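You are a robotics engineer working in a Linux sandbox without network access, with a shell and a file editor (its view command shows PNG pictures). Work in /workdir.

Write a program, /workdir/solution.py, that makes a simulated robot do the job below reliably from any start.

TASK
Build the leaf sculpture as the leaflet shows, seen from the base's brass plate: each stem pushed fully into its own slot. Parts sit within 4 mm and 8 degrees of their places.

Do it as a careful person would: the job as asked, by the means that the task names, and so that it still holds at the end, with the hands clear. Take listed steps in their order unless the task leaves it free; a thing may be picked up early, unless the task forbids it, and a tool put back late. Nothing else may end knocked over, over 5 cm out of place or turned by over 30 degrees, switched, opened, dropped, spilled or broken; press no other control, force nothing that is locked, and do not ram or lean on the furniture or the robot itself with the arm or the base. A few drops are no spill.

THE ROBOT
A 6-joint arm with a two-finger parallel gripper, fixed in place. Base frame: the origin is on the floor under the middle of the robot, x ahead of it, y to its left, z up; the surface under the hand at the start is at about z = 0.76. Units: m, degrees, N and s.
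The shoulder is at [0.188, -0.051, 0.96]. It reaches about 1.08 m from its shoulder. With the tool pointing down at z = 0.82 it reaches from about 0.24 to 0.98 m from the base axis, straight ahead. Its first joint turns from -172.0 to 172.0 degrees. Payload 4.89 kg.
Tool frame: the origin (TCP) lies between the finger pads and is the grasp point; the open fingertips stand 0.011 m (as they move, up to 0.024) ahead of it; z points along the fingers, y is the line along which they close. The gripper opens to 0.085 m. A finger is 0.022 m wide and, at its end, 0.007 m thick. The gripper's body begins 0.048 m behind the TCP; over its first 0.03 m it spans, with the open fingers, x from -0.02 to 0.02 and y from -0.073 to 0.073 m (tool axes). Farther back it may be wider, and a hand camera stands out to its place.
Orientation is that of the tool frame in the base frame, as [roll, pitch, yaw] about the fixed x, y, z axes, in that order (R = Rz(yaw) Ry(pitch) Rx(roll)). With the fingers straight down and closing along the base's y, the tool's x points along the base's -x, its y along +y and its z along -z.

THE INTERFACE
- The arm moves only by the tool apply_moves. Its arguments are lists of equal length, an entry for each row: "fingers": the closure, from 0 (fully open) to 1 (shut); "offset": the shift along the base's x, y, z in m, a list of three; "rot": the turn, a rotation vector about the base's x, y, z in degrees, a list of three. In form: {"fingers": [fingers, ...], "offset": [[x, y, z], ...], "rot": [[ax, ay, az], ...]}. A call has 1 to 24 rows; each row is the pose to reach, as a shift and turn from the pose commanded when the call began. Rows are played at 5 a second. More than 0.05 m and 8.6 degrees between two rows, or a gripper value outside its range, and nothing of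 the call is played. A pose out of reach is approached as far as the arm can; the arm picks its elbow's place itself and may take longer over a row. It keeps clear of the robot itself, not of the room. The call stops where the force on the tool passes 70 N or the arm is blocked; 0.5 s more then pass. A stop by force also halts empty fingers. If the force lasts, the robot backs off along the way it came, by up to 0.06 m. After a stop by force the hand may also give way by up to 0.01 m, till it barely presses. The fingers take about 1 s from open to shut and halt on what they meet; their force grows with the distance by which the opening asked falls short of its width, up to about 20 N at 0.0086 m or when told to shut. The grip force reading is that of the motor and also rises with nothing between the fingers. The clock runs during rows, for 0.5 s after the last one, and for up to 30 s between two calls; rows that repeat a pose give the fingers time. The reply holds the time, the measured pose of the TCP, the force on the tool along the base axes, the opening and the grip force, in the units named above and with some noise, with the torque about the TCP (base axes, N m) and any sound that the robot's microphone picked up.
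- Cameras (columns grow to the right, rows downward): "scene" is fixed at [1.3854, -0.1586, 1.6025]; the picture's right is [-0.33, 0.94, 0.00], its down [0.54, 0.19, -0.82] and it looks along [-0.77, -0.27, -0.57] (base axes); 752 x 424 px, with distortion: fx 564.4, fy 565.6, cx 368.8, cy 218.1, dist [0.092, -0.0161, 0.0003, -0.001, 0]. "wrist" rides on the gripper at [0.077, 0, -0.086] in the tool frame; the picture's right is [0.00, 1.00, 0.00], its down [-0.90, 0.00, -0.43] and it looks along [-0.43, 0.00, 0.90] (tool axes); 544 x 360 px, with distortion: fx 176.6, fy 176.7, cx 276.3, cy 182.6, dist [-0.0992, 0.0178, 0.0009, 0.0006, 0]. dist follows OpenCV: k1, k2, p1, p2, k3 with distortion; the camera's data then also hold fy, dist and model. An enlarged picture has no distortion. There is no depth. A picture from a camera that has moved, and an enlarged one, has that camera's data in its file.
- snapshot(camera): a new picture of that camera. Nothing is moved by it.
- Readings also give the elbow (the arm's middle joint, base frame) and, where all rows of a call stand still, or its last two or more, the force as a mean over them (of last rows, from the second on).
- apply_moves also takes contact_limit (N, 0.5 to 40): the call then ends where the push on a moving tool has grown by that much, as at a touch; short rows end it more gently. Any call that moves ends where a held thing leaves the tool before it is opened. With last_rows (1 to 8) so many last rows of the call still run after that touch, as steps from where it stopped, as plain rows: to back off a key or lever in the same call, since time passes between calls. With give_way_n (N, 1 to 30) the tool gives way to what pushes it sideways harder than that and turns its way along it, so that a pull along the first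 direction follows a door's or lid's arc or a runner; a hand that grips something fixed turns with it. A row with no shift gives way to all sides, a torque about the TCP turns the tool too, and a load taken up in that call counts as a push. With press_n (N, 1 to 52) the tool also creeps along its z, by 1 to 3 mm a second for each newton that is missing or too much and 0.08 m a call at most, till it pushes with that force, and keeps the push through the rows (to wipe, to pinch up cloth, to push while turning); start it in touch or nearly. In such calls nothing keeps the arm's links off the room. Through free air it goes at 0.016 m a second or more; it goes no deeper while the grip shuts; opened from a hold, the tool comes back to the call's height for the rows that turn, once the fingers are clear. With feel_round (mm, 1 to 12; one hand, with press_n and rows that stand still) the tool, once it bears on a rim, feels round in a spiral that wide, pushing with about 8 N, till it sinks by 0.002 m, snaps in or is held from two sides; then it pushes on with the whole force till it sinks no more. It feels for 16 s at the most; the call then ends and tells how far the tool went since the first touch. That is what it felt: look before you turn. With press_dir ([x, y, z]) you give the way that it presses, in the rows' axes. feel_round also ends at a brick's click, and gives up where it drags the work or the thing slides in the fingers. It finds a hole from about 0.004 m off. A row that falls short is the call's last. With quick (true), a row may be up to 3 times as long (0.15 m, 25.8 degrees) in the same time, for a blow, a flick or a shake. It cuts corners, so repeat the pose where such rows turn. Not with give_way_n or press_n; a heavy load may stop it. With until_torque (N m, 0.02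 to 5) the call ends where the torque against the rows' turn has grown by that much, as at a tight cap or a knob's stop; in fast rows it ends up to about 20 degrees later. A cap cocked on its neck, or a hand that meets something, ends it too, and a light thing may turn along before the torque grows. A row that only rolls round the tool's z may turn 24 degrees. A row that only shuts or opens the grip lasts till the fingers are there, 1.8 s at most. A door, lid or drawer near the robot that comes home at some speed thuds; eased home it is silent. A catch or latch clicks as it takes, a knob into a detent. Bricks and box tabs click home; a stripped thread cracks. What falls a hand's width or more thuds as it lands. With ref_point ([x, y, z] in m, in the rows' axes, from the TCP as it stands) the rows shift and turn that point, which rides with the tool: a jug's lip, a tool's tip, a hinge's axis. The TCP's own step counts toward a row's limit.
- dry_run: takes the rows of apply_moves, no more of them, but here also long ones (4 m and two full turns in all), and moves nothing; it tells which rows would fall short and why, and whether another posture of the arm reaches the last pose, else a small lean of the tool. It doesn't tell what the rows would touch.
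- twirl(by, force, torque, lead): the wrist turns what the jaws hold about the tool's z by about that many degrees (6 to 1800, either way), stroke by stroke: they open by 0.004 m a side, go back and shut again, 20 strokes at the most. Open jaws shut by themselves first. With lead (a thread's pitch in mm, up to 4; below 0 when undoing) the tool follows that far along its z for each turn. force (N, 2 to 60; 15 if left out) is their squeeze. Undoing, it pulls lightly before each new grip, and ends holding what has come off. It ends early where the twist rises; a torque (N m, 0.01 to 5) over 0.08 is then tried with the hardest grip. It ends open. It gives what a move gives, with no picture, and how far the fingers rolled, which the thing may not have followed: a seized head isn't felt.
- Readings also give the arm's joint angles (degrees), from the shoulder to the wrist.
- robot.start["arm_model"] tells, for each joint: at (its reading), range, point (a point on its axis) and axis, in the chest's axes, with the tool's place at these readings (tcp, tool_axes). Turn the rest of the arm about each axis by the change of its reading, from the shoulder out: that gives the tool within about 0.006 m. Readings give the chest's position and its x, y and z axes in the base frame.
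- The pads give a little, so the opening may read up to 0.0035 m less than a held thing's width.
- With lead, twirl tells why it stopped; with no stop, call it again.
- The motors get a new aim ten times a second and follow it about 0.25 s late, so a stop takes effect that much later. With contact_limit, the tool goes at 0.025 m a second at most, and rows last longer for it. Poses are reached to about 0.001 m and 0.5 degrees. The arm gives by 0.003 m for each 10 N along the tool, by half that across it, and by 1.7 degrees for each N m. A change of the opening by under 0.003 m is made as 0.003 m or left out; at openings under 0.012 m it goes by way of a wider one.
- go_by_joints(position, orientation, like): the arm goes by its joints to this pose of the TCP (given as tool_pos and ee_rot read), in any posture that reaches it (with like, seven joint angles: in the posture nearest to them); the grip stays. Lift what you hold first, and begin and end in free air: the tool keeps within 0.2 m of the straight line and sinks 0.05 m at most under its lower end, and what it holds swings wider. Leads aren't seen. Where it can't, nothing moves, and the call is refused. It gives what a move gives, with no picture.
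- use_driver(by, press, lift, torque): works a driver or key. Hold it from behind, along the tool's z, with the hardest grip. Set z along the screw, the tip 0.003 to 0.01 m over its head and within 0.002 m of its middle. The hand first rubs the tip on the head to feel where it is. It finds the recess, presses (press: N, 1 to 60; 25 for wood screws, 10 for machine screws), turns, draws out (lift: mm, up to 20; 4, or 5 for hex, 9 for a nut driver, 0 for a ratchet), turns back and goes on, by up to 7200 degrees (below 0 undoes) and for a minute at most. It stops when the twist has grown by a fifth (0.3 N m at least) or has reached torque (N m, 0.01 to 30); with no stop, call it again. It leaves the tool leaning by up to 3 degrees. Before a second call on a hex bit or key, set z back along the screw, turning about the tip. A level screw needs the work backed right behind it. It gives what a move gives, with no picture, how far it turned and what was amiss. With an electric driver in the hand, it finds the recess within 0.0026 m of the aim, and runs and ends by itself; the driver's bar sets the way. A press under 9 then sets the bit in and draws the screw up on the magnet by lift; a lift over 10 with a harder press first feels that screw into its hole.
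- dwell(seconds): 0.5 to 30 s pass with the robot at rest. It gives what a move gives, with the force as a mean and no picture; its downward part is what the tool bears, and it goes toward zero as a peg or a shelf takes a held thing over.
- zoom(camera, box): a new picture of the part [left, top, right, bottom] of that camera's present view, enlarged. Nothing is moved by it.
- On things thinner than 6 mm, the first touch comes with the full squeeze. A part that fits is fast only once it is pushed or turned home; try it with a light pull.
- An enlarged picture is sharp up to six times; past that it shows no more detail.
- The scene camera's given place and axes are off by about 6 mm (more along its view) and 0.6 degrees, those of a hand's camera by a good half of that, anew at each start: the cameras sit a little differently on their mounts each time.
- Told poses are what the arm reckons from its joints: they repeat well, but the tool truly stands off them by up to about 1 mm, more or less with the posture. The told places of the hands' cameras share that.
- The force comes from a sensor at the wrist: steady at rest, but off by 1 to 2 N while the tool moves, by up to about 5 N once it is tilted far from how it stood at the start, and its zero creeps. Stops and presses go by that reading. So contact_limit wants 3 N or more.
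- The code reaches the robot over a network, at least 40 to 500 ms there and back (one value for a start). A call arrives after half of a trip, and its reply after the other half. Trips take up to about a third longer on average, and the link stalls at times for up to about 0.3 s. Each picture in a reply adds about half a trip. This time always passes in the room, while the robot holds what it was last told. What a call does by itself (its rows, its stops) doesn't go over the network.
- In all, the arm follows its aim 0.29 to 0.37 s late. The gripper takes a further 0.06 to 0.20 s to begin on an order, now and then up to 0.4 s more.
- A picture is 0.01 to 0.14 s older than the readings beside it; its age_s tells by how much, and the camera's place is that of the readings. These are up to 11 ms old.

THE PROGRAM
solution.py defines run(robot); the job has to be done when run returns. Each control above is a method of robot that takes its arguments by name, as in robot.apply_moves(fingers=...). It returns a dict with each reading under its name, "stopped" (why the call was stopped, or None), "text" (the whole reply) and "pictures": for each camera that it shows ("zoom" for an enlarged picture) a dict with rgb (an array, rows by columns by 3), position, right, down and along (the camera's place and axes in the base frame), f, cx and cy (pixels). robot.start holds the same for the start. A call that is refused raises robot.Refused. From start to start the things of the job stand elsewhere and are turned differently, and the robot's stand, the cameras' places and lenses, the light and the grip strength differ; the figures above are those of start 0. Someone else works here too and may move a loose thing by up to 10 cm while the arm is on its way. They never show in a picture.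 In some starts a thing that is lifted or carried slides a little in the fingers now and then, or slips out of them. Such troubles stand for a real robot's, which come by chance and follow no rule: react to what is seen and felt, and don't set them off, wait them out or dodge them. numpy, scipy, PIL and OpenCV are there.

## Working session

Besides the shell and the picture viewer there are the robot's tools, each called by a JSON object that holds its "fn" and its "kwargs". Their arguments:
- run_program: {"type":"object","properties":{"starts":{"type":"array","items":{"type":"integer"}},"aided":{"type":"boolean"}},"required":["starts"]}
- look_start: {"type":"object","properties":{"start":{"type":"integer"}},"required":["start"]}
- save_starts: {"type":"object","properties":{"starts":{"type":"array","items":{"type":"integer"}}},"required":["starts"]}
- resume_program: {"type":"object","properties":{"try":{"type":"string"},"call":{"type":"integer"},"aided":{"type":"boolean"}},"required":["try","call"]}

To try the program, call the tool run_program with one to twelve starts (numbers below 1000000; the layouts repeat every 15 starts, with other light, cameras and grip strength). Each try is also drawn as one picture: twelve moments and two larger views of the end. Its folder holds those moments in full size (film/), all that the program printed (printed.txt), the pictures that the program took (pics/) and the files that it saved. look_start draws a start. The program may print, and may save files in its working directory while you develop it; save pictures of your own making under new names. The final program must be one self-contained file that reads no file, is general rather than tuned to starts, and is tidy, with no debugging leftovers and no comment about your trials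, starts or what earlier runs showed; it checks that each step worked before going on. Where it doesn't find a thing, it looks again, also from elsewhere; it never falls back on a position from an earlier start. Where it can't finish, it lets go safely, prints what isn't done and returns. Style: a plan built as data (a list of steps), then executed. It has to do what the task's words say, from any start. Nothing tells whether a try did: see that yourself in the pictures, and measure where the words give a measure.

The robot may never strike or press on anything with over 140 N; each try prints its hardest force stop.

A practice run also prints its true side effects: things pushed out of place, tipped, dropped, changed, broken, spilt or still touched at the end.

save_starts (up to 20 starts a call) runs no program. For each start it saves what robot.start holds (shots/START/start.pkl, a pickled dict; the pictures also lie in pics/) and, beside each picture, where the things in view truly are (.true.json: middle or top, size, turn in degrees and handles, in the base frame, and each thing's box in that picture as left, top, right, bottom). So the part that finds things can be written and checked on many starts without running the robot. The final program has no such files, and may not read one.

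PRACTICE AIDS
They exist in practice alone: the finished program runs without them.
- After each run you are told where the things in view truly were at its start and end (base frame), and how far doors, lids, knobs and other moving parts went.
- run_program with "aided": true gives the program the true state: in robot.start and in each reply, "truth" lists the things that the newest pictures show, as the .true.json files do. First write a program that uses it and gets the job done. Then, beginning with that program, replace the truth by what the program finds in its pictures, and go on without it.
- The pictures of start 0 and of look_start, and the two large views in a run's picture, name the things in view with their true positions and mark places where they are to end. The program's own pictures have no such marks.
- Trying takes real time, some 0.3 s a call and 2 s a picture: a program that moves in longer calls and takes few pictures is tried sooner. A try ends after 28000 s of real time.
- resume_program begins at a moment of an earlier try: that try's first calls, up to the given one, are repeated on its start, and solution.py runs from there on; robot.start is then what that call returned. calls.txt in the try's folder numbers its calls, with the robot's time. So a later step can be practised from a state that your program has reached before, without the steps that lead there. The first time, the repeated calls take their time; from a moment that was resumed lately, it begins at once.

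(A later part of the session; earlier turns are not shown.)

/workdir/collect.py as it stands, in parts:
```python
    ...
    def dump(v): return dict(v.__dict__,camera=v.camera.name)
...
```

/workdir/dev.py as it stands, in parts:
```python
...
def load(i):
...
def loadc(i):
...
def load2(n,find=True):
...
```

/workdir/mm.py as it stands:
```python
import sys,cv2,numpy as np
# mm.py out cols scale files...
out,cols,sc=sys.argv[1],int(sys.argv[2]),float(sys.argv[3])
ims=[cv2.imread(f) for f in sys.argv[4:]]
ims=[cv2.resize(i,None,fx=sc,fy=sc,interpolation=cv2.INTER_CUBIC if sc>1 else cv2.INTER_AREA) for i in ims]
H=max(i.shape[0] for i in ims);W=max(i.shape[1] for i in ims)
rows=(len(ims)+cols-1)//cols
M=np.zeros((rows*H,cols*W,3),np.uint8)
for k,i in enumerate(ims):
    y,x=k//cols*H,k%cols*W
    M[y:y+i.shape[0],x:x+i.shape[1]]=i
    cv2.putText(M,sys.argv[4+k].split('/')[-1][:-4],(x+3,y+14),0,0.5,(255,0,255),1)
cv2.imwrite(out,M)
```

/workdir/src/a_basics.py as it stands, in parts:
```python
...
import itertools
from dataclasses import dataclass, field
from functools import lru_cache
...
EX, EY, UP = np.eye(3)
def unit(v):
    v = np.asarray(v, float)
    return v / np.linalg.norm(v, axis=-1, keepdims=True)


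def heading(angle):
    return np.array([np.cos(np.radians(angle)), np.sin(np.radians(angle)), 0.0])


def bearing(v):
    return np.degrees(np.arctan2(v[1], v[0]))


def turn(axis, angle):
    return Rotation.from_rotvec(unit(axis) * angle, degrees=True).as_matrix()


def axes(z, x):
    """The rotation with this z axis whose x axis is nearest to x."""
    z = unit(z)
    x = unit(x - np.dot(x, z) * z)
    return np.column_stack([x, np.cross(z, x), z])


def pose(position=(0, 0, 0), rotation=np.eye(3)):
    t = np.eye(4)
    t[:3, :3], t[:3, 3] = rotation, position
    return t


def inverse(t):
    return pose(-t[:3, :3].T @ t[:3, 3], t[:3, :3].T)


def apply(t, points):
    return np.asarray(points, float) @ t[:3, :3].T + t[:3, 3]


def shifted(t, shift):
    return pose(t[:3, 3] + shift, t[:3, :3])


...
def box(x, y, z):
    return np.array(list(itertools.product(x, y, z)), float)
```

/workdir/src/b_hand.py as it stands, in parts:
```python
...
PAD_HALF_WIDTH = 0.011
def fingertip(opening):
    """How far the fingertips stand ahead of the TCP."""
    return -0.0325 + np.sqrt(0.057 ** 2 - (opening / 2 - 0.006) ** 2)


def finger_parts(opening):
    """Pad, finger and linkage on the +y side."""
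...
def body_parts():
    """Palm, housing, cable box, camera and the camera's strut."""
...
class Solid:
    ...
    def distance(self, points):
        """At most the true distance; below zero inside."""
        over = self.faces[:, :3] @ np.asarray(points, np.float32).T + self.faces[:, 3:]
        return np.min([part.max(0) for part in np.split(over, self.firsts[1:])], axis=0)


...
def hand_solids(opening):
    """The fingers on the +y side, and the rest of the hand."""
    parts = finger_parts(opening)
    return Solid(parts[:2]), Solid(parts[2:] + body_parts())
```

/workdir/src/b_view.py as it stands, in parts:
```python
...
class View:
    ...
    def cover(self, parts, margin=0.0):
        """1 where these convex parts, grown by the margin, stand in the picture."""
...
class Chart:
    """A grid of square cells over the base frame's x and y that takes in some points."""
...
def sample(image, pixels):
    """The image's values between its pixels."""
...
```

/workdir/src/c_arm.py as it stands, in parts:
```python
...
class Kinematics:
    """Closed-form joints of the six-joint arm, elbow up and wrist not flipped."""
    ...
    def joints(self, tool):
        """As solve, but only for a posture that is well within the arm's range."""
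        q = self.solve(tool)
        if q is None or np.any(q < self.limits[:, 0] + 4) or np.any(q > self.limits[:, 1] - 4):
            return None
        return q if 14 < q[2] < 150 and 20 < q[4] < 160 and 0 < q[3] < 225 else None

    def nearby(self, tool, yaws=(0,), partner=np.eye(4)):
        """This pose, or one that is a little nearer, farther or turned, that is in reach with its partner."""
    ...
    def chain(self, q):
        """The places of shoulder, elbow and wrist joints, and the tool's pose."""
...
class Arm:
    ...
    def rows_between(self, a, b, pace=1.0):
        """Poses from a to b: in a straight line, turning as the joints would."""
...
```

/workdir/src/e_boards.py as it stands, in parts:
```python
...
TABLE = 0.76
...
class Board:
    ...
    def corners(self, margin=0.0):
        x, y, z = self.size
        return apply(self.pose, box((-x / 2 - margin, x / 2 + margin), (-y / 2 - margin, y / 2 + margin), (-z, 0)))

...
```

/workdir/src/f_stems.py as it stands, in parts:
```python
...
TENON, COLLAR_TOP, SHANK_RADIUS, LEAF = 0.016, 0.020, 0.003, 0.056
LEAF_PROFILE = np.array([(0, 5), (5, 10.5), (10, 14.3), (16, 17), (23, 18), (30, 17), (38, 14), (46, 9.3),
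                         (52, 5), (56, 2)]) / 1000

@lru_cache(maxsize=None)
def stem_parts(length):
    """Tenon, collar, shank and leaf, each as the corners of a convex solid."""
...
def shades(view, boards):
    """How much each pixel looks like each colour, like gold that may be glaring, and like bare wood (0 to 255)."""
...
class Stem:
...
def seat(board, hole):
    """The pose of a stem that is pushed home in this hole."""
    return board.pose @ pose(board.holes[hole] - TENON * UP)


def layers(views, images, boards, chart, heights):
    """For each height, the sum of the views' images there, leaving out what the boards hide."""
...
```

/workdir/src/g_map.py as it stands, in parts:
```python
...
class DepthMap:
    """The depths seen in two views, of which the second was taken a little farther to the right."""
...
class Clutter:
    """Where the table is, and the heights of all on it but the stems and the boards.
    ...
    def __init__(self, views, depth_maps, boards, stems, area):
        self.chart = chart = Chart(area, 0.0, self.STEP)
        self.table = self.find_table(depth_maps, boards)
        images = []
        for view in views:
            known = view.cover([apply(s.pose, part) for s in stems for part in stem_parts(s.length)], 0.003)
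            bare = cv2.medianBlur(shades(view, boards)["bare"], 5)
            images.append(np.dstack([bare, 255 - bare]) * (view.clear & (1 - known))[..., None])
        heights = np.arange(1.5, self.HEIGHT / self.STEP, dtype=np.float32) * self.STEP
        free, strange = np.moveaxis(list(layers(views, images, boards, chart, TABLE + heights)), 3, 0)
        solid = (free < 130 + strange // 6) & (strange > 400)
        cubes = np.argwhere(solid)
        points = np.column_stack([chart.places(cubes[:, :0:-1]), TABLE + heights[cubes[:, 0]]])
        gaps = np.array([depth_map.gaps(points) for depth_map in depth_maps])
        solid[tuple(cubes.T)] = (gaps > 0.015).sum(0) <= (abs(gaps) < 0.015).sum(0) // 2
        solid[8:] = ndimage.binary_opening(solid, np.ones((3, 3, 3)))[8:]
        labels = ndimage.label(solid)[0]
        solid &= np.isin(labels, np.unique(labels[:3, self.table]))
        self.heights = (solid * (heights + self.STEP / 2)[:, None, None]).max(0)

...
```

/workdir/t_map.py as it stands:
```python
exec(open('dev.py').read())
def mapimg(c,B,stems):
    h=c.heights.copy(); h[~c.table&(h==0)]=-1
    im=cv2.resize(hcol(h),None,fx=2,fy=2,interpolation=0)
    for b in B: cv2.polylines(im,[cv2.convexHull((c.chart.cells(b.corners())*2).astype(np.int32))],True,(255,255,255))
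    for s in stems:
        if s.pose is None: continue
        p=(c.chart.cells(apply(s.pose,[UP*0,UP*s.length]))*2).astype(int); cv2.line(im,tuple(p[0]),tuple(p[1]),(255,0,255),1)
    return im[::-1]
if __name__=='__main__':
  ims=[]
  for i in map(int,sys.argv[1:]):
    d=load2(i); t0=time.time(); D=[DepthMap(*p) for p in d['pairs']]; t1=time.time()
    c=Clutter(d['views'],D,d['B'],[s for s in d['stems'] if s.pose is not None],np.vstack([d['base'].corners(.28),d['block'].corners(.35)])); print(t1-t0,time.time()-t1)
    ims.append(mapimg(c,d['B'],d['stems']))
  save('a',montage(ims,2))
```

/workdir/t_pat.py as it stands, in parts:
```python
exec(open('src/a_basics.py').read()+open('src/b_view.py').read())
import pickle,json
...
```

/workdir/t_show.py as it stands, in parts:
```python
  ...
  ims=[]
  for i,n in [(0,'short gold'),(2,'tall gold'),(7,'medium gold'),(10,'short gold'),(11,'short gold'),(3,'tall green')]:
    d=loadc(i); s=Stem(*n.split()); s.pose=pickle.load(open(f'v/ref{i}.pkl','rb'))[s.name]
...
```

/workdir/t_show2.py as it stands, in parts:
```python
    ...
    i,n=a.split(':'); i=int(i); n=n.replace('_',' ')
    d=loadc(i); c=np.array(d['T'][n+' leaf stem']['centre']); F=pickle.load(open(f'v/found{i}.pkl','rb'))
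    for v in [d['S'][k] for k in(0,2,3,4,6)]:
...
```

View /workdir/v/a.png

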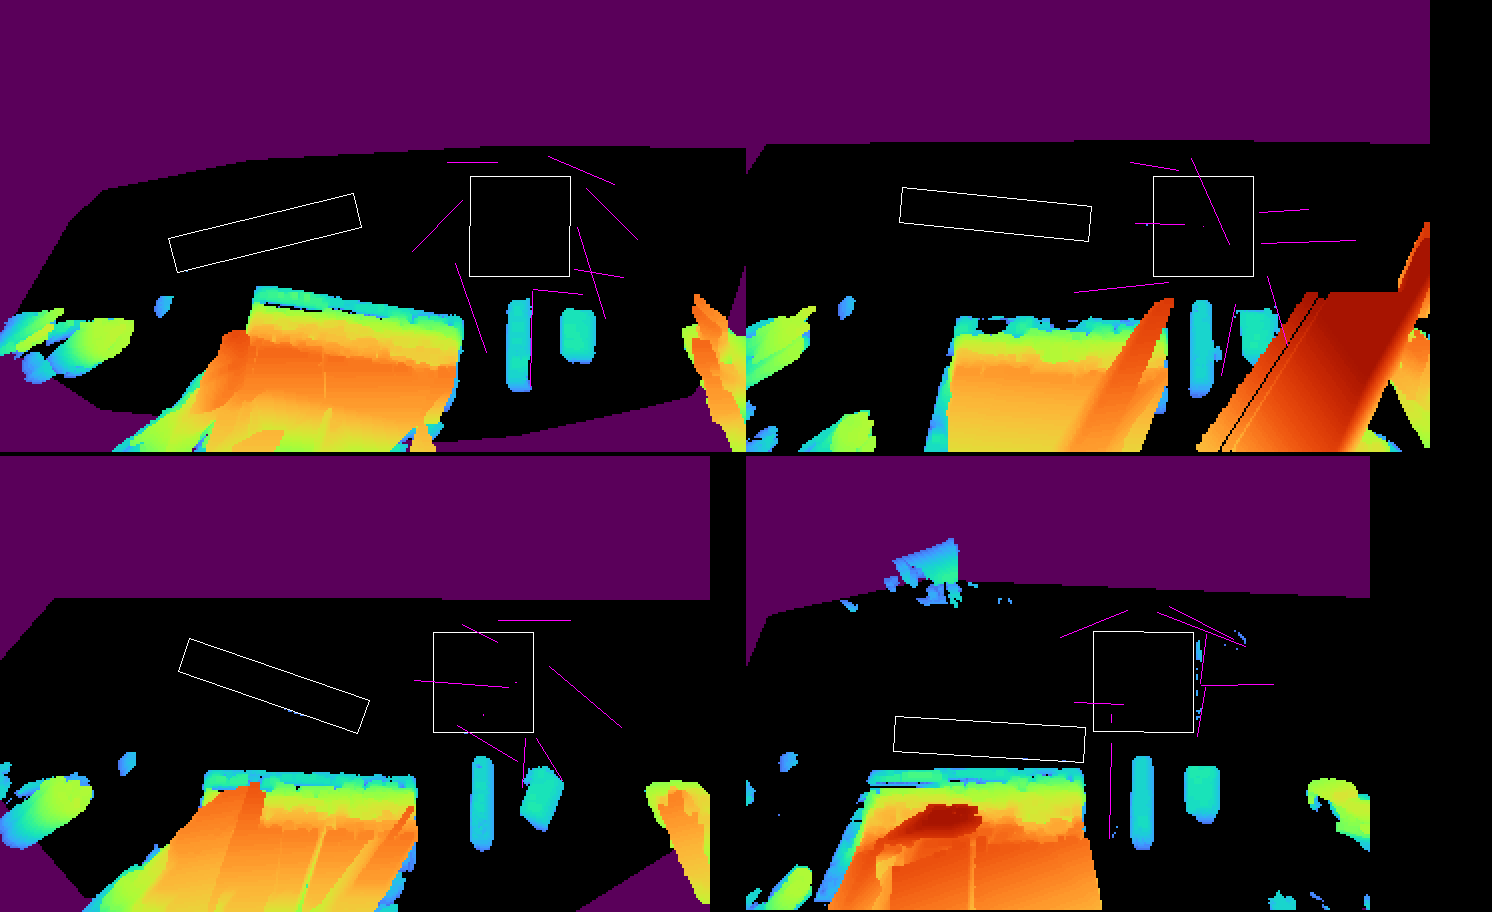

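```bash
cd /workdir; python3 - <<'EOF'
s=open('src/g_map.py').read()
a=s.index("        solid[tuple(cubes.T)] =")
s=s[:a]+'''        surface = np.zeros_like(solid)
        surface[tuple(cubes.T)] = (abs(gaps) < 0.01).sum(0) > 1
        solid[tuple(cubes.T)] = (gaps > 0.015).sum(0) <= (abs(gaps) < 0.015).sum(0) // 2
        borne = np.cumsum(~solid, axis=0) <= 4
        solid = ndimage.binary_opening(solid & (borne | surface), np.ones((1, 3, 3)))
        labels = ndimage.label(solid)[0]
        solid &= np.isin(labels, np.unique(labels[:4, ndimage.binary_dilation(self.table, iterations=8)]))
        self.heights = (solid * (heights + self.STEP / 2)[:, None, None]).max(0)

    def find_table(self, depth_maps, boards):
        cells = np.indices(self.chart.size[::-1]).reshape(2, -1).T[:, ::-1]
        gaps = np.array([m.gaps(np.insert(self.chart.places(cells), 2, TABLE, axis=1)) for m in depth_maps])
        level = ((gaps < 0.04).sum(0) > (gaps > 0.1).sum(0)).reshape(self.chart.size[::-1]).astype(np.uint8)
        for step, width in ((cv2.MORPH_CLOSE, 7), (cv2.MORPH_OPEN, 25)):
            level = cv2.morphologyEx(level, step, np.ones((width, width)))
        for board in boards:
            cv2.fillConvexPoly(level, cv2.convexHull(self.chart.cells(board.corners()).astype(np.int32)), 1)
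        return ndimage.binary_fill_holes(level)


'''
open('src/g_map.py','w').write(s)
EOF
python3 t_map.py 45 49 50 56 >/dev/null; python3 mm.py v/a.png 1 0.7 v/a.png
cat > src/i_space.py <<'EOF'
# ---------------------------------------------------------------------------
# Grasps, and the room that the robot has for them
# ---------------------------------------------------------------------------

@lru_cache(maxsize=None)
def stem_beads(length):
    """Points within a stem, how thick it is round each, and which of them lie in the shank."""
    base = length - LEAF
    blade = [(x, 0, base + z, 0.002) for z in np.linspace(0.002, LEAF - 0.002, 13)
             for half in [np.interp(z, *LEAF_PROFILE.T) - 0.002] for x in np.linspace(-half, half, 5)]
    tenon = [(*p, 0.0035) for p in box((-0.003, 0.003), (0,), (0.0035, 0.008, 0.013))]
    collar = [(*p, 0.002) for p in box((-0.0075, 0, 0.0075), (-0.005, 0, 0.005), (0.018,))]
    shank = [(0, 0, z, SHANK_RADIUS) for z in np.arange(COLLAR_TOP + 0.003, base, 0.003)]
    beads = np.array(tenon + collar + blade + shank)
    return beads[:, :3], beads[:, 3], np.arange(len(beads)) >= len(beads) - len(shank)


@lru_cache(maxsize=None)
def hand_points(opening):
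    """Points on the fingers, and on the rest of the hand."""
    def skin(parts, spacing):
        points = np.vstack([np.linspace(a, b, int(np.linalg.norm(b - a) / spacing) + 2) for part in parts
                            for face in part[ConvexHull(part).simplices] for a, b in itertools.combinations(face, 2)])
        return points[np.unique((points / spacing).round(), axis=0, return_index=True)[1]]

    parts = [part * [1, side, 1] for part in finger_parts(opening) for side in (1, -1)]
    return np.vstack([skin(parts[:4], 0.005), *parts[:4]]), skin(parts[4:] + body_parts(), 0.012)


def hand_gaps(tool, opening, points, radii):
    """How far beads are from the fingers, and from the rest of the hand."""
    local = apply(inverse(tool), points)
    local[:, 1] = abs(local[:, 1])
    return [solid.distance(local) - radii for solid in hand_solids(opening)]


@dataclass(frozen=True, eq=False)
class Grasp:
    tool: np.ndarray  # the tool's pose in the stem's frame
    width: float  # of what comes between the pads
    spare: float  # how much shallower it may be
    cost: float
    key: tuple

    def opening(self, margin):
        return round(self.width + (0.012 if margin > 0.002 else 0.007), 3)


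def pinch(place, roll, pitch, flip, depth):
    """The tool's pose in a stem's frame, with the pads' foremost corner so deep past its axis at this place.

    The fingers close across the leaf at roll 0 and lean over it at a pitch above 0; with flip 1 the
    camera is on the tenon's side.
    """
    side, sine, cosine = heading(roll + 90), np.sin(np.radians(pitch)), np.cos(np.radians(pitch))
    z, x = -side * cosine - UP * sine, side * sine - UP * cosine
    tips = UP * place - side * depth + np.sign(pitch) * PAD_HALF_WIDTH * x
    return pose(tips - z * fingertip(0.006), axes(z, flip * x))


@lru_cache(maxsize=None)
def shank_places(length, roll, pitch, depth):
    """Places on the shank where the pads fit between collar and leaf, with the play at each."""
    points, radii, shank = stem_beads(length)
    places = np.arange(COLLAR_TOP + 0.002, length - LEAF, 0.001)
    moved = (points[~shank] - places[:, None, None] * UP).reshape(-1, 3)
    gaps = [hand_gaps(pinch(0, roll, pitch, 1, depth), opening, moved, np.tile(radii[~shank], len(places)))
            for opening in (0.006, 0.018)]
    play = np.min(gaps, axis=(0, 1)).reshape(len(places), -1).min(1)
    good = np.flatnonzero(play >= max(min(play.max() - 0.0002, 0.004), 0.0012))
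    if not len(good):
        return []
    count = int(np.ptp(places[good]) / 0.012) + 1
    chosen = good[np.linspace(0, len(good) - 1, count).astype(int)] if count > 1 else good[[len(good) // 2]]
    return list(zip(places[chosen], play[chosen]))


@lru_cache(maxsize=None)
def grasps_at_roll(length, roll, upright):
    """The ways to hold a stem with the fingers closing along this direction."""
    kinds = []
    askew = abs((roll + 45) % 90 - 45)
    flat = abs((roll + 90) % 180 - 90) < 45
    for pitch, depth in itertools.product((45, 35, 55, 25, 65, 0, -20, -35, -50), (0.008, 0.005)):
        for place, play in shank_places(length, roll, pitch, depth):
            cost = abs(pitch - 45) / 40 + 8 * abs(place - 0.4 * length) + 100 * max(0.004 - play, 0) + (depth < 0.006) / 5
            kinds.append(("shank", place, pitch, depth, 0.006, depth - 0.0025, cost))
    if askew < 16 and not flat:
        for pitch in (90, 70, 50) if upright else (0, 25, -25, 45):
            depth = 0.011 if upright else 0.008
            kinds.append(("leaf", length - 0.03, pitch, depth, 0.004, depth + 0.008, 1.0 + abs(pitch - 90) / 90))
    if askew < 21 and not upright:
        for pitch in (0, 25, -25):
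            width = 0.018 if flat else 0.013
            kinds.append(("collar", 0.017 + pitch / 5000, pitch, 0.006, width, 0.006, 2.5 + abs(pitch) / 50))
            if flat:
                kinds.append(("edges", length - 0.033, pitch, 0.006, 0.036, 0.0055, 3.5 + abs(pitch) / 50))
    points, radii, _ = stem_beads(length)
    grasps = []
    for (kind, place, pitch, depth, width, spare, cost), flip in itertools.product(kinds, (1, -1)):
        tool = pinch(place, roll, pitch, flip, depth)
        if hand_gaps(tool, width, points, radii)[1].min() > 0.002:
            key = (kind, round(place, 2), round(roll / 30), pitch, flip)
            grasps.append(Grasp(tool, width, spare, cost + (flip < 0) / 2, key))
    return grasps


def is_upright(at):
    return at[2, 2] > 0.9


def grasps_for(stem, at):
    """The ways to hold a stem that lies or stands so, the better first."""
    upright = is_upright(at)
    level = 0 if upright else 5 * round((bearing(at[2, :2]) - 90) / 5)
    rolls = [q + k for q in range(0, 360, 90) for k in (0, 20, -20)] if upright else (0, 10, -10, 20, -20)
    grasps = [replace(grasp, cost=grasp.cost + abs((roll + 45) % 90 - 45) / 12)
              for roll in rolls for grasp in grasps_at_roll(stem.length, (level + roll) % 360, upright)]
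    return sorted(grasps, key=lambda grasp: grasp.cost)


class Space:
    """The room that boards, clutter and some stems leave, less a margin."""

    STEP = 0.0015

    def __init__(self, kinematics, clutter, boards, stems, margin):
        self.kinematics, self.margin, self.boards = kinematics, margin, boards
        coarse = clutter.chart
        self.chart = Chart([coarse.corner, coarse.places(np.array(coarse.size) - 1)], 0.0, self.STEP)
        things = cv2.warpAffine(clutter.heights, np.eye(2, 3) * coarse.step / self.STEP, self.chart.size,
                                flags=cv2.INTER_NEAREST)
        self.ground = np.zeros_like(things)
        for board in boards:
            outline = cv2.convexHull(self.chart.cells(board.corners()).round().astype(np.int32))
            cv2.fillConvexPoly(self.ground, outline, board.size[2])
        self.fine = np.maximum(self.grown(self.ground, margin), self.grown(things + 0.003 * (things > 0), margin))
        self.rough = np.maximum(self.grown(self.ground, 0.003 + margin), self.grown(things, 0.006 + 2 * margin))
        self.points, self.radii = np.zeros((0, 3)), np.zeros(0)
        self.all = np.maximum(self.ground, things)
        self.add(stems)

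    def add(self, stems):
        self.points = np.vstack([self.points] + [apply(s.pose, stem_beads(s.length)[0]) for s in stems])
        self.radii = np.concatenate([self.radii] + [stem_beads(s.length)[1] for s in stems])
        self.all = self.all.copy()
        np.maximum.at(self.all, self.index(self.points), self.points[:, 2] + self.radii - TABLE)
        self.wide, self.far = self.grown(self.all, 0.012 + 2 * self.margin), self.grown(self.all, 0.06)

    def grown(self, heights, margin):
        cells = int(margin / self.STEP + 0.5)
        shape = cv2.MORPH_ELLIPSE if cells < 6 else cv2.MORPH_RECT
        return cv2.dilate(heights, cv2.getStructuringElement(shape, (2 * cells + 1,) * 2))

    def index(self, points):
        cells = np.clip(self.chart.cells(points) + 0.5, 0, np.array(self.chart.size) - 1).astype(int)
        return cells[..., 1], cells[..., 0]

    def above(self, heights, points):
        """How far these points keep above a map of heights."""
        return (points[..., 2] - TABLE - heights[self.index(points)]).min(-1)

    def arm_clear(self, tool):
        q = self.kinematics.joints(tool)
        if q is None:
            return False
        places = self.kinematics.chain(q)[0][2:]
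        return self.above(self.far, np.linspace(places[:-1], places[1:], 5).reshape(-1, 3)) > 0.06

    def hand_clear(self, tool, opening):
        fingers, body = (apply(tool, points) for points in hand_points(opening))
        if self.above(self.fine, fingers) < 0 or self.above(self.rough, body) < 0.003 + self.margin:
            return False
        near = np.linalg.norm(self.points - apply(tool, -0.07 * UP), axis=1) < 0.16
        if near.any():
            fingers, body = hand_gaps(tool, opening, self.points[near], self.radii[near])
            if fingers.min() < self.margin or body.min() < self.margin + 0.001:
                return False
        return self.arm_clear(tool)

    def sunk(self, tool, opening):
        """How far the tool would have to rise for its fingers to clear what lies under them."""
        return 0.0005 - self.above(self.fine, apply(tool, hand_points(opening)[0]))

    def workable(self, tool, grasp):
        """Whether the open hand can come and go along its axis, and the shut one from above."""
        opening = grasp.opening(self.margin)
        return (self.hand_clear(tool, opening)
                and all(self.hand_clear(tool @ pose(-k * UP), opening) for k in (0.02, STAND_OFF))
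                and all(self.hand_clear(shifted(tool, k * UP), grasp.width) for k in (0.02, LIFT)))

    def fitted(self, at, grasp):
        """This grasp on a stem at this pose, made as shallow as it has to be; or None."""
        tool = at @ grasp.tool
        rise = max(self.sunk(tool, grasp.opening(self.margin)), 0)
        if rise > grasp.spare or not self.workable(shifted(tool, rise * UP), grasp):
            return None
        return replace(grasp, tool=inverse(at) @ shifted(tool, rise * UP), spare=grasp.spare - rise)

    def stem_clear(self, stem, at):
        points = apply(at, stem_beads(stem.length)[0])
        return not len(self.points) or cKDTree(self.points).query(points)[0].min() > 0.006

    def route(self, arm, a, b, opening, load=np.zeros((0, 3))):
        """Poses to go through from a to b, as low as is safe, with these points in the hand; or None."""
        body = np.vstack([*hand_points(opening), load])
        for z in np.arange(max(a[2, 3], b[2, 3]), TABLE + 0.5, 0.025):
            ends = [self.kinematics.nearby(shifted(end, (z - end[2, 3]) * UP)) for end in (a, b)]
            if any(end is None for end in ends):
                continue
            if not all(self.hand_clear(row, opening) for end, top in zip((a, b), ends)
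                       for row in arm.rows_between(end, top, 0.5)[1:]):
                continue
            rows = arm.rows_between(*ends, 0.4)
            lowest = [self.above(self.wide, apply(row, body)) for row in ends + rows]
            if min(lowest) > 0.008 + 2 * self.margin and all(map(self.arm_clear, rows)):
                return [*ends, b]
        return None


EOF
python3 - <<'EOF'
s=open('src/a_basics.py').read()
s=s.replace("from dataclasses import dataclass, field","from dataclasses import dataclass, replace")
open('src/a_basics.py','w').write(s)
s=open('src/i_space.py').read()
s=s.replace("@lru_cache(maxsize=None)\ndef stem_beads","STAND_OFF, LIFT = 0.045, 0.04\n\n\n@lru_cache(maxsize=None)\ndef stem_beads",1)
open('src/i_space.py','w').write(s)
EOF
cat > src/j_plan.py <<'EOF'
# ---------------------------------------------------------------------------
# Planning. A stem goes to its slot in one move if a grasp suits both places. Otherwise it is first
# laid down afresh or stood in a hole of the block, where it can be taken another way.
# ---------------------------------------------------------------------------

MARGINS = (0.004, 0.0022, 0.0008)


@dataclass
class Place:
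    pose: np.ndarray
    board: Board = None
    hole: int = None


@dataclass
class Move:
    stem: Stem
    grasp: Grasp
    place: Place
    margin: float


def hole_places(board, hole):
    return [Place(seat(board, hole) @ pose(rotation=turn(UP, half)), board, hole) for half in (0, 180)]


def lying(stem, middle, towards, roll):
    """The pose of a stem at rest on the table, on a face (roll 0 or 180) or on an edge."""
    low, far, high = (0.0065, stem.length - 0.002, 0.002) if roll % 180 == 0 else (0.009, stem.length - 0.033, 0.018)
    z = unit(heading(towards) + UP * (high - low) / (far - 0.018))
    collar = np.array([*middle[:2], TABLE + low]) - heading(towards) * (stem.length / 2 - 0.018)
    return pose(collar - 0.018 * z, axes(z, heading(towards + 90)) @ turn(UP, roll))


class Planner:
    """Finds the next move for one stem, among the other things as they are."""

    def __init__(self, space, clutter, stem, slot, failed):
        self.space, self.clutter, self.stem, self.failed = space, clutter, stem, failed
        self.base, self.block = space.boards
        self.slot = hole_places(self.base, slot)

    def takes(self, at):
        fitted = (self.space.fitted(at, grasp) for grasp in grasps_for(self.stem, at))
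        return [grasp for grasp in fitted if grasp]

    def puts(self, grasp, place):
        tool = place.pose @ grasp.tool
        if place.board:
            return grasp.key[0] in ("shank", "leaf") and self.space.workable(tool, grasp)
        rise = max(self.space.sunk(tool, grasp.opening(self.space.margin)), 0)
        return rise < 0.007 and self.space.workable(shifted(tool, rise * UP), grasp)

    def holes(self):
        """The free holes of the block, those nearer to the robot first."""
        places = [place for hole in range(len(self.block.holes)) for place in hole_places(self.block, hole)
                  if self.space.stem_clear(self.stem, place.pose)]
        return sorted(places, key=lambda place: np.linalg.norm(place.pose[:3, 3] - self.space.kinematics.origin))

    def spots(self, rolls, avoid=None):
        """Free places to lie on the table, the roomier and nearer first."""
        space, stem, chart = self.space, self.stem, self.clutter.chart
        taken = space.all > 0
        if avoid is not None:
            taken[space.index(avoid)] = True
        room = cv2.distanceTransform((~taken).astype(np.uint8), cv2.DIST_L2, 3) * space.STEP
        edge = cv2.distanceTransform(np.pad(self.clutter.table, 1).astype(np.uint8), cv2.DIST_L2, 3) * chart.step
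        middles = chart.places(np.argwhere(self.clutter.table[::5, ::5])[:, ::-1] * 5)
        detour = sum(np.linalg.norm(middles - at[:2, 3], axis=1) for at in (stem.pose, self.slot[0].pose))
        ranked = []
        for towards in range(0, 360, 30):
            points = middles[:, None] + np.linspace(-0.5, 0.5, 9)[:, None] * stem.length * heading(towards)[:2]
            free = room[space.index(points)].min(1)
            inside = sample(edge, chart.cells(points) + 1)
            cost = detour - 8 * np.minimum(free, 0.06) - 3 * np.minimum(inside.min(1), 0.12)
            cost[(free < 0.03) | (inside.min(1) < 0.045) | (inside[:, 4] < 0.07)] = np.inf
            for _ in range(5):
                k = cost.argmin()
                if np.isfinite(cost[k]):
                    ranked.append((cost[k], towards, middles[k]))
                cost[np.linalg.norm(middles - middles[k], axis=1) < 0.09] = np.inf
        return [Place(lying(stem, middle, towards, roll))
                for _, towards, middle in sorted(ranked, key=lambda spot: spot[0]) for roll in rolls]

    def onward(self, places, goals, most):
        """Those of these places from which one move leads to one of the goals, with that move's cost."""
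        suited = {}
        for place in places:
            side = is_upright(place.pose) or round(bearing(place.pose[2, :2]) / 90) % 4 + 2
            if side not in suited:
                good = (g for g in grasps_for(self.stem, place.pose) if any(self.puts(g, goal) for goal in goals))
                suited[side] = list(itertools.islice(good, most))
            grasp = next((g for g in suited[side] if self.space.fitted(place.pose, g)), None)
            if grasp:
                yield place, grasp.cost

    def best(self, grasps, places):
        """The cheapest way into one of these places, which come with the cost of going on from them."""
        found = []
        for rank, (place, cost) in enumerate(places):
            grasp = next((g for g in grasps if self.puts(g, place)), None)
            if grasp:
                found.append((grasp.cost + cost + rank / 20, Move(self.stem, grasp, place, self.space.margin)))
            if len(found) == 6:
                break
        return min(found, key=lambda way: way[0], default=(np.inf, None))

    def next_move(self, avoid=None):
        """The best first move and the cost of the whole way; with points to avoid, only a move aside."""
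        grasps = [g for g in self.takes(self.stem.pose) if g.key not in self.failed]
        if not grasps:
            return np.inf, None
        ways = [self.best(grasps, [(place, 0) for place in self.slot]) if avoid is None else (np.inf, None)]
        if ways[0][0] > MOVE_COST + 1:
            level = round(bearing(self.stem.pose[2, :2]) / 90) % 2
            spots = self.spots((0, 180) if level or is_upright(self.stem.pose) else (0, 180, 90, 270), avoid)
            holes = list(self.onward(self.holes(), self.slot, 12))
            spots = [place for place in spots if any(self.puts(g, place) for g in grasps[:25])]
            ways.append(self.best(grasps, ((p, c + MOVE_COST) for p, c in self.onward(spots, self.slot, 12))))
            ways.append(self.best(grasps, [(p, c + MOVE_COST + 0.5) for p, c in holes]))
            if not any(move for _, move in ways):
                further = self.onward(spots, [place for place, _ in holes[:6]], 12)
                ways.append(self.best(grasps, ((p, c + 2 * MOVE_COST + 2) for p, c in further)))
        return min(ways, key=lambda way: way[0])


def lies_on(upper, lower):
    """Whether lifting one stem would lift the other."""
    (a, ra, _), (b, rb, _) = stem_beads(upper.length), stem_beads(lower.length)
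    gaps = apply(upper.pose, a)[:, None] - apply(lower.pose, b)
    over = np.linalg.norm(gaps[..., :2], axis=2) < ra[:, None] + rb - 0.0005
    return over.any() and not is_upright(upper.pose) and np.median(gaps[..., 2][over]) > 0.002


EOF
sed -i 's/^MARGINS = (0.004, 0.0022, 0.0008)/MARGINS = (0.004, 0.0022, 0.0008)\nMOVE_COST = 2.0/' src/j_plan.py
cat > t_plan.py <<'EOF'
exec(open('dev.py').read())
ORDER=[('short gold',0),('short black',4),('short green',7),('medium green',2),('medium gold',6),('medium black',8),('tall black',1),('tall gold',3),('tall green',5)]
def world(i):
    f=f'v/c{i}.pkl'
    if os.path.exists(f): return pickle.load(open(f,'rb'))
    if i>=15:
        d=load2(i); B=d['B']; st=[s for s in d['stems'] if s.pose is not None]
        c=Clutter(d['views'],[DepthMap(*p) for p in d['pairs']],B,st,np.vstack([d['base'].corners(.28),d['block'].corners(.35)]))
    else:
        d=loadc(i); B=(d['base'],d['block']); st=[Stem(*n.split()[:2],B,p) for n,p in pickle.load(open(f'v/found{i}.pkl','rb')).items() if p is not None]
        c=Clutter.__new__(Clutter); c.chart=Chart(np.vstack([B[0].corners(.28),B[1].corners(.35)]),0,.004)
        P=c.chart.places(np.indices(c.chart.size[::-1]).transpose(1,2,0)[...,::-1]); away=EX if i==3 else -EY
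        c.table=(P-B[1].pose[:2,3])@away[:2]>-.15; c.heights=np.zeros(c.table.shape,np.float32)
        for v in d['views']: shades(v,B)
        im=[]
        for view in d['S']:
            known = view.cover([apply(s.pose, part) for s in st for part in stem_parts(s.length)], 0.003); bare = cv2.medianBlur(view.shades["bare"], 5)
            im.append(np.dstack([bare, 255 - bare]) * (view.clear & (1 - known))[..., None])
        hs=np.arange(1.5,10,dtype=np.float32)*.004; fr,sg=np.moveaxis(list(layers(d['S'],im,B,c.chart,TABLE+hs)),3,0)
        so=ndimage.binary_opening((fr<130+sg//6)&(sg>400),np.ones((1,3,3))); so&=np.cumsum(~so,0)<=1; c.heights=(so*(hs+.002)[:,None,None]).max(0)*c.table
    w=(Kinematics(d['start']),c,B,st); pickle.dump(w,open(f,'wb')); return w
if __name__=='__main__':
  for i in map(int,sys.argv[1:]):
    K,c,B,st=world(i); N={s.name[:-5]:s for s in st}; slot={N[n]:k for n,k in ORDER if n in N}; t0=time.time(); out=[]
    def plan(s,avoid=None,without=()):
        best=(np.inf,None)
        for k,m in enumerate(MARGINS):
            if best[0]<k*1.5+.5: break
            cost,mv=Planner(Space(K,c,B,[o for o in st if o is not s and o not in without],m),c,s,slot[s],()).next_move(avoid)
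            if cost+1.5*k<best[0]: best=(cost+1.5*k,mv)
        return best
    for s,k in slot.items():
        for it in range(5):
            t=s
            for _ in range(3): t=next((o for o in st if o is not t and lies_on(o,t)),t)
            cost,mv=plan(t,None if t is s else apply(s.pose,stem_beads(s.length)[0]))
            if mv is None: out.append(f'**STUCK {t.name}**'); s.pose=seat(B[0],k); break
            kind='lay' if mv.place.board is None else 'SLOT' if mv.place.board is B[0] else 'hole'
            g=mv.grasp.key; out.append(f"{'' if t is s else '('+t.name[:-5]+')'}{kind}:{g[0][:2]}{g[3]}{'f' if g[4]<0 else ''}m{MARGINS.index(mv.margin)}/{cost:.1f}")
            t.pose=mv.place.pose
            if kind=='SLOT': break
        out.append('|')
    print(i,' '.join(out),'%.0fs'%(time.time()-t0),flush=True)
EOF
export OMP_NUM_THREADS=1 OPENBLAS_NUM_THREADS=1; (timeout 550 python3 t_plan.py 45 49 > v/o1 2>&1 & timeout 550 python3 t_plan.py 50 56 > v/o2 2>&1; wait); cat v/o1 v/o2
```

```text
45 (tall black)lay:sh-35m0/4.7 lay:sh-35m0/4.9 SLOT:sh45m0/0.5 | SLOT:sh45m2/3.5 | SLOT:sh55m2/4.7 | SLOT:sh45m0/0.2 | lay:sh0m1/5.0 SLOT:sh55m1/1.8 | lay:sh45m0/2.5 SLOT:sh55m0/0.3 | SLOT:sh25m0/1.1 | **STUCK tall gold stem** | lay:sh0m0/3.5 SLOT:sh55m0/0.3 | 28s
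49 lay:ed0m0/5.9 SLOT:sh45m0/0.4 | lay:co0m0/5.2 SLOT:sh55m0/0.8 | lay:co0m0/5.4 SLOT:sh45fm0/1.0 | lay:sh-20m0/3.9 SLOT:sh45m0/0.1 | SLOT:le90m0/1.0 | **STUCK medium black stem** | lay:sh0m0/3.5 SLOT:sh45m0/0.3 | lay:sh0m0/3.2 SLOT:sh45m0/0.1 | SLOT:sh45fm0/0.8 | 27s
50 SLOT:le45m0/1.5 | **STUCK short black stem** | **STUCK short green stem** | lay:co0m1/7.7 SLOT:sh45m0/0.1 | lay:sh35m0/2.7 SLOT:sh55m0/0.3 | SLOT:sh65m0/0.8 | SLOT:sh55m0/0.3 | lay:sh0m0/3.2 SLOT:sh45m0/0.1 | SLOT:sh55m0/0.8 | 18s
56 (medium black)lay:sh25m0/2.9 **STUCK short gold stem** | lay:co0m0/4.9 SLOT:sh45m0/0.4 | **STUCK short green stem** | (tall black)lay:sh0m0/5.4 SLOT:sh35m0/0.3 | SLOT:sh45m0/1.0 | SLOT:sh55m0/0.3 | hole:sh45m0/2.8 SLOT:sh45m0/0.3 | SLOT:sh45m0/0.3 | lay:sh0m2/6.7 SLOT:sh45m2/3.4 | 33s
```

View /workdir/v/a.png

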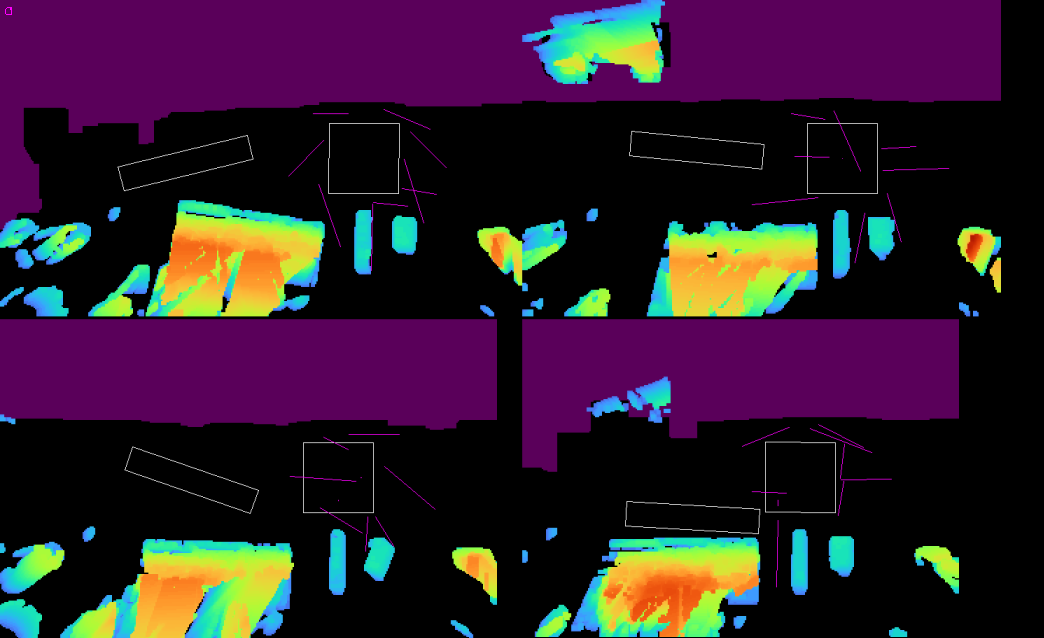

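```bash
cd /workdir && ls && wc -l src/*.py
```

```text
body.py
collect.py
dev.py
lib0.py
mm.py
mock.py
mont.py
pics
runs
shots
solution.py
src
start0
t_cal.py
t_cal2.py
t_col.py
t_col2.py
t_find.py
t_map.py
t_pat.py
t_plan.py
t_ref.py
t_show.py
t_show2.py
t_st.py
v
watchdog.py
   74 src/a_basics.py
   59 src/b_hand.py
  131 src/b_view.py
  166 src/c_arm.py
   72 src/d_fit.py
  173 src/e_boards.py
  252 src/f_stems.py
   81 src/g_map.py
   32 src/h_eyes.py
  223 src/i_space.py
  136 src/j_plan.py
 1399 total
```

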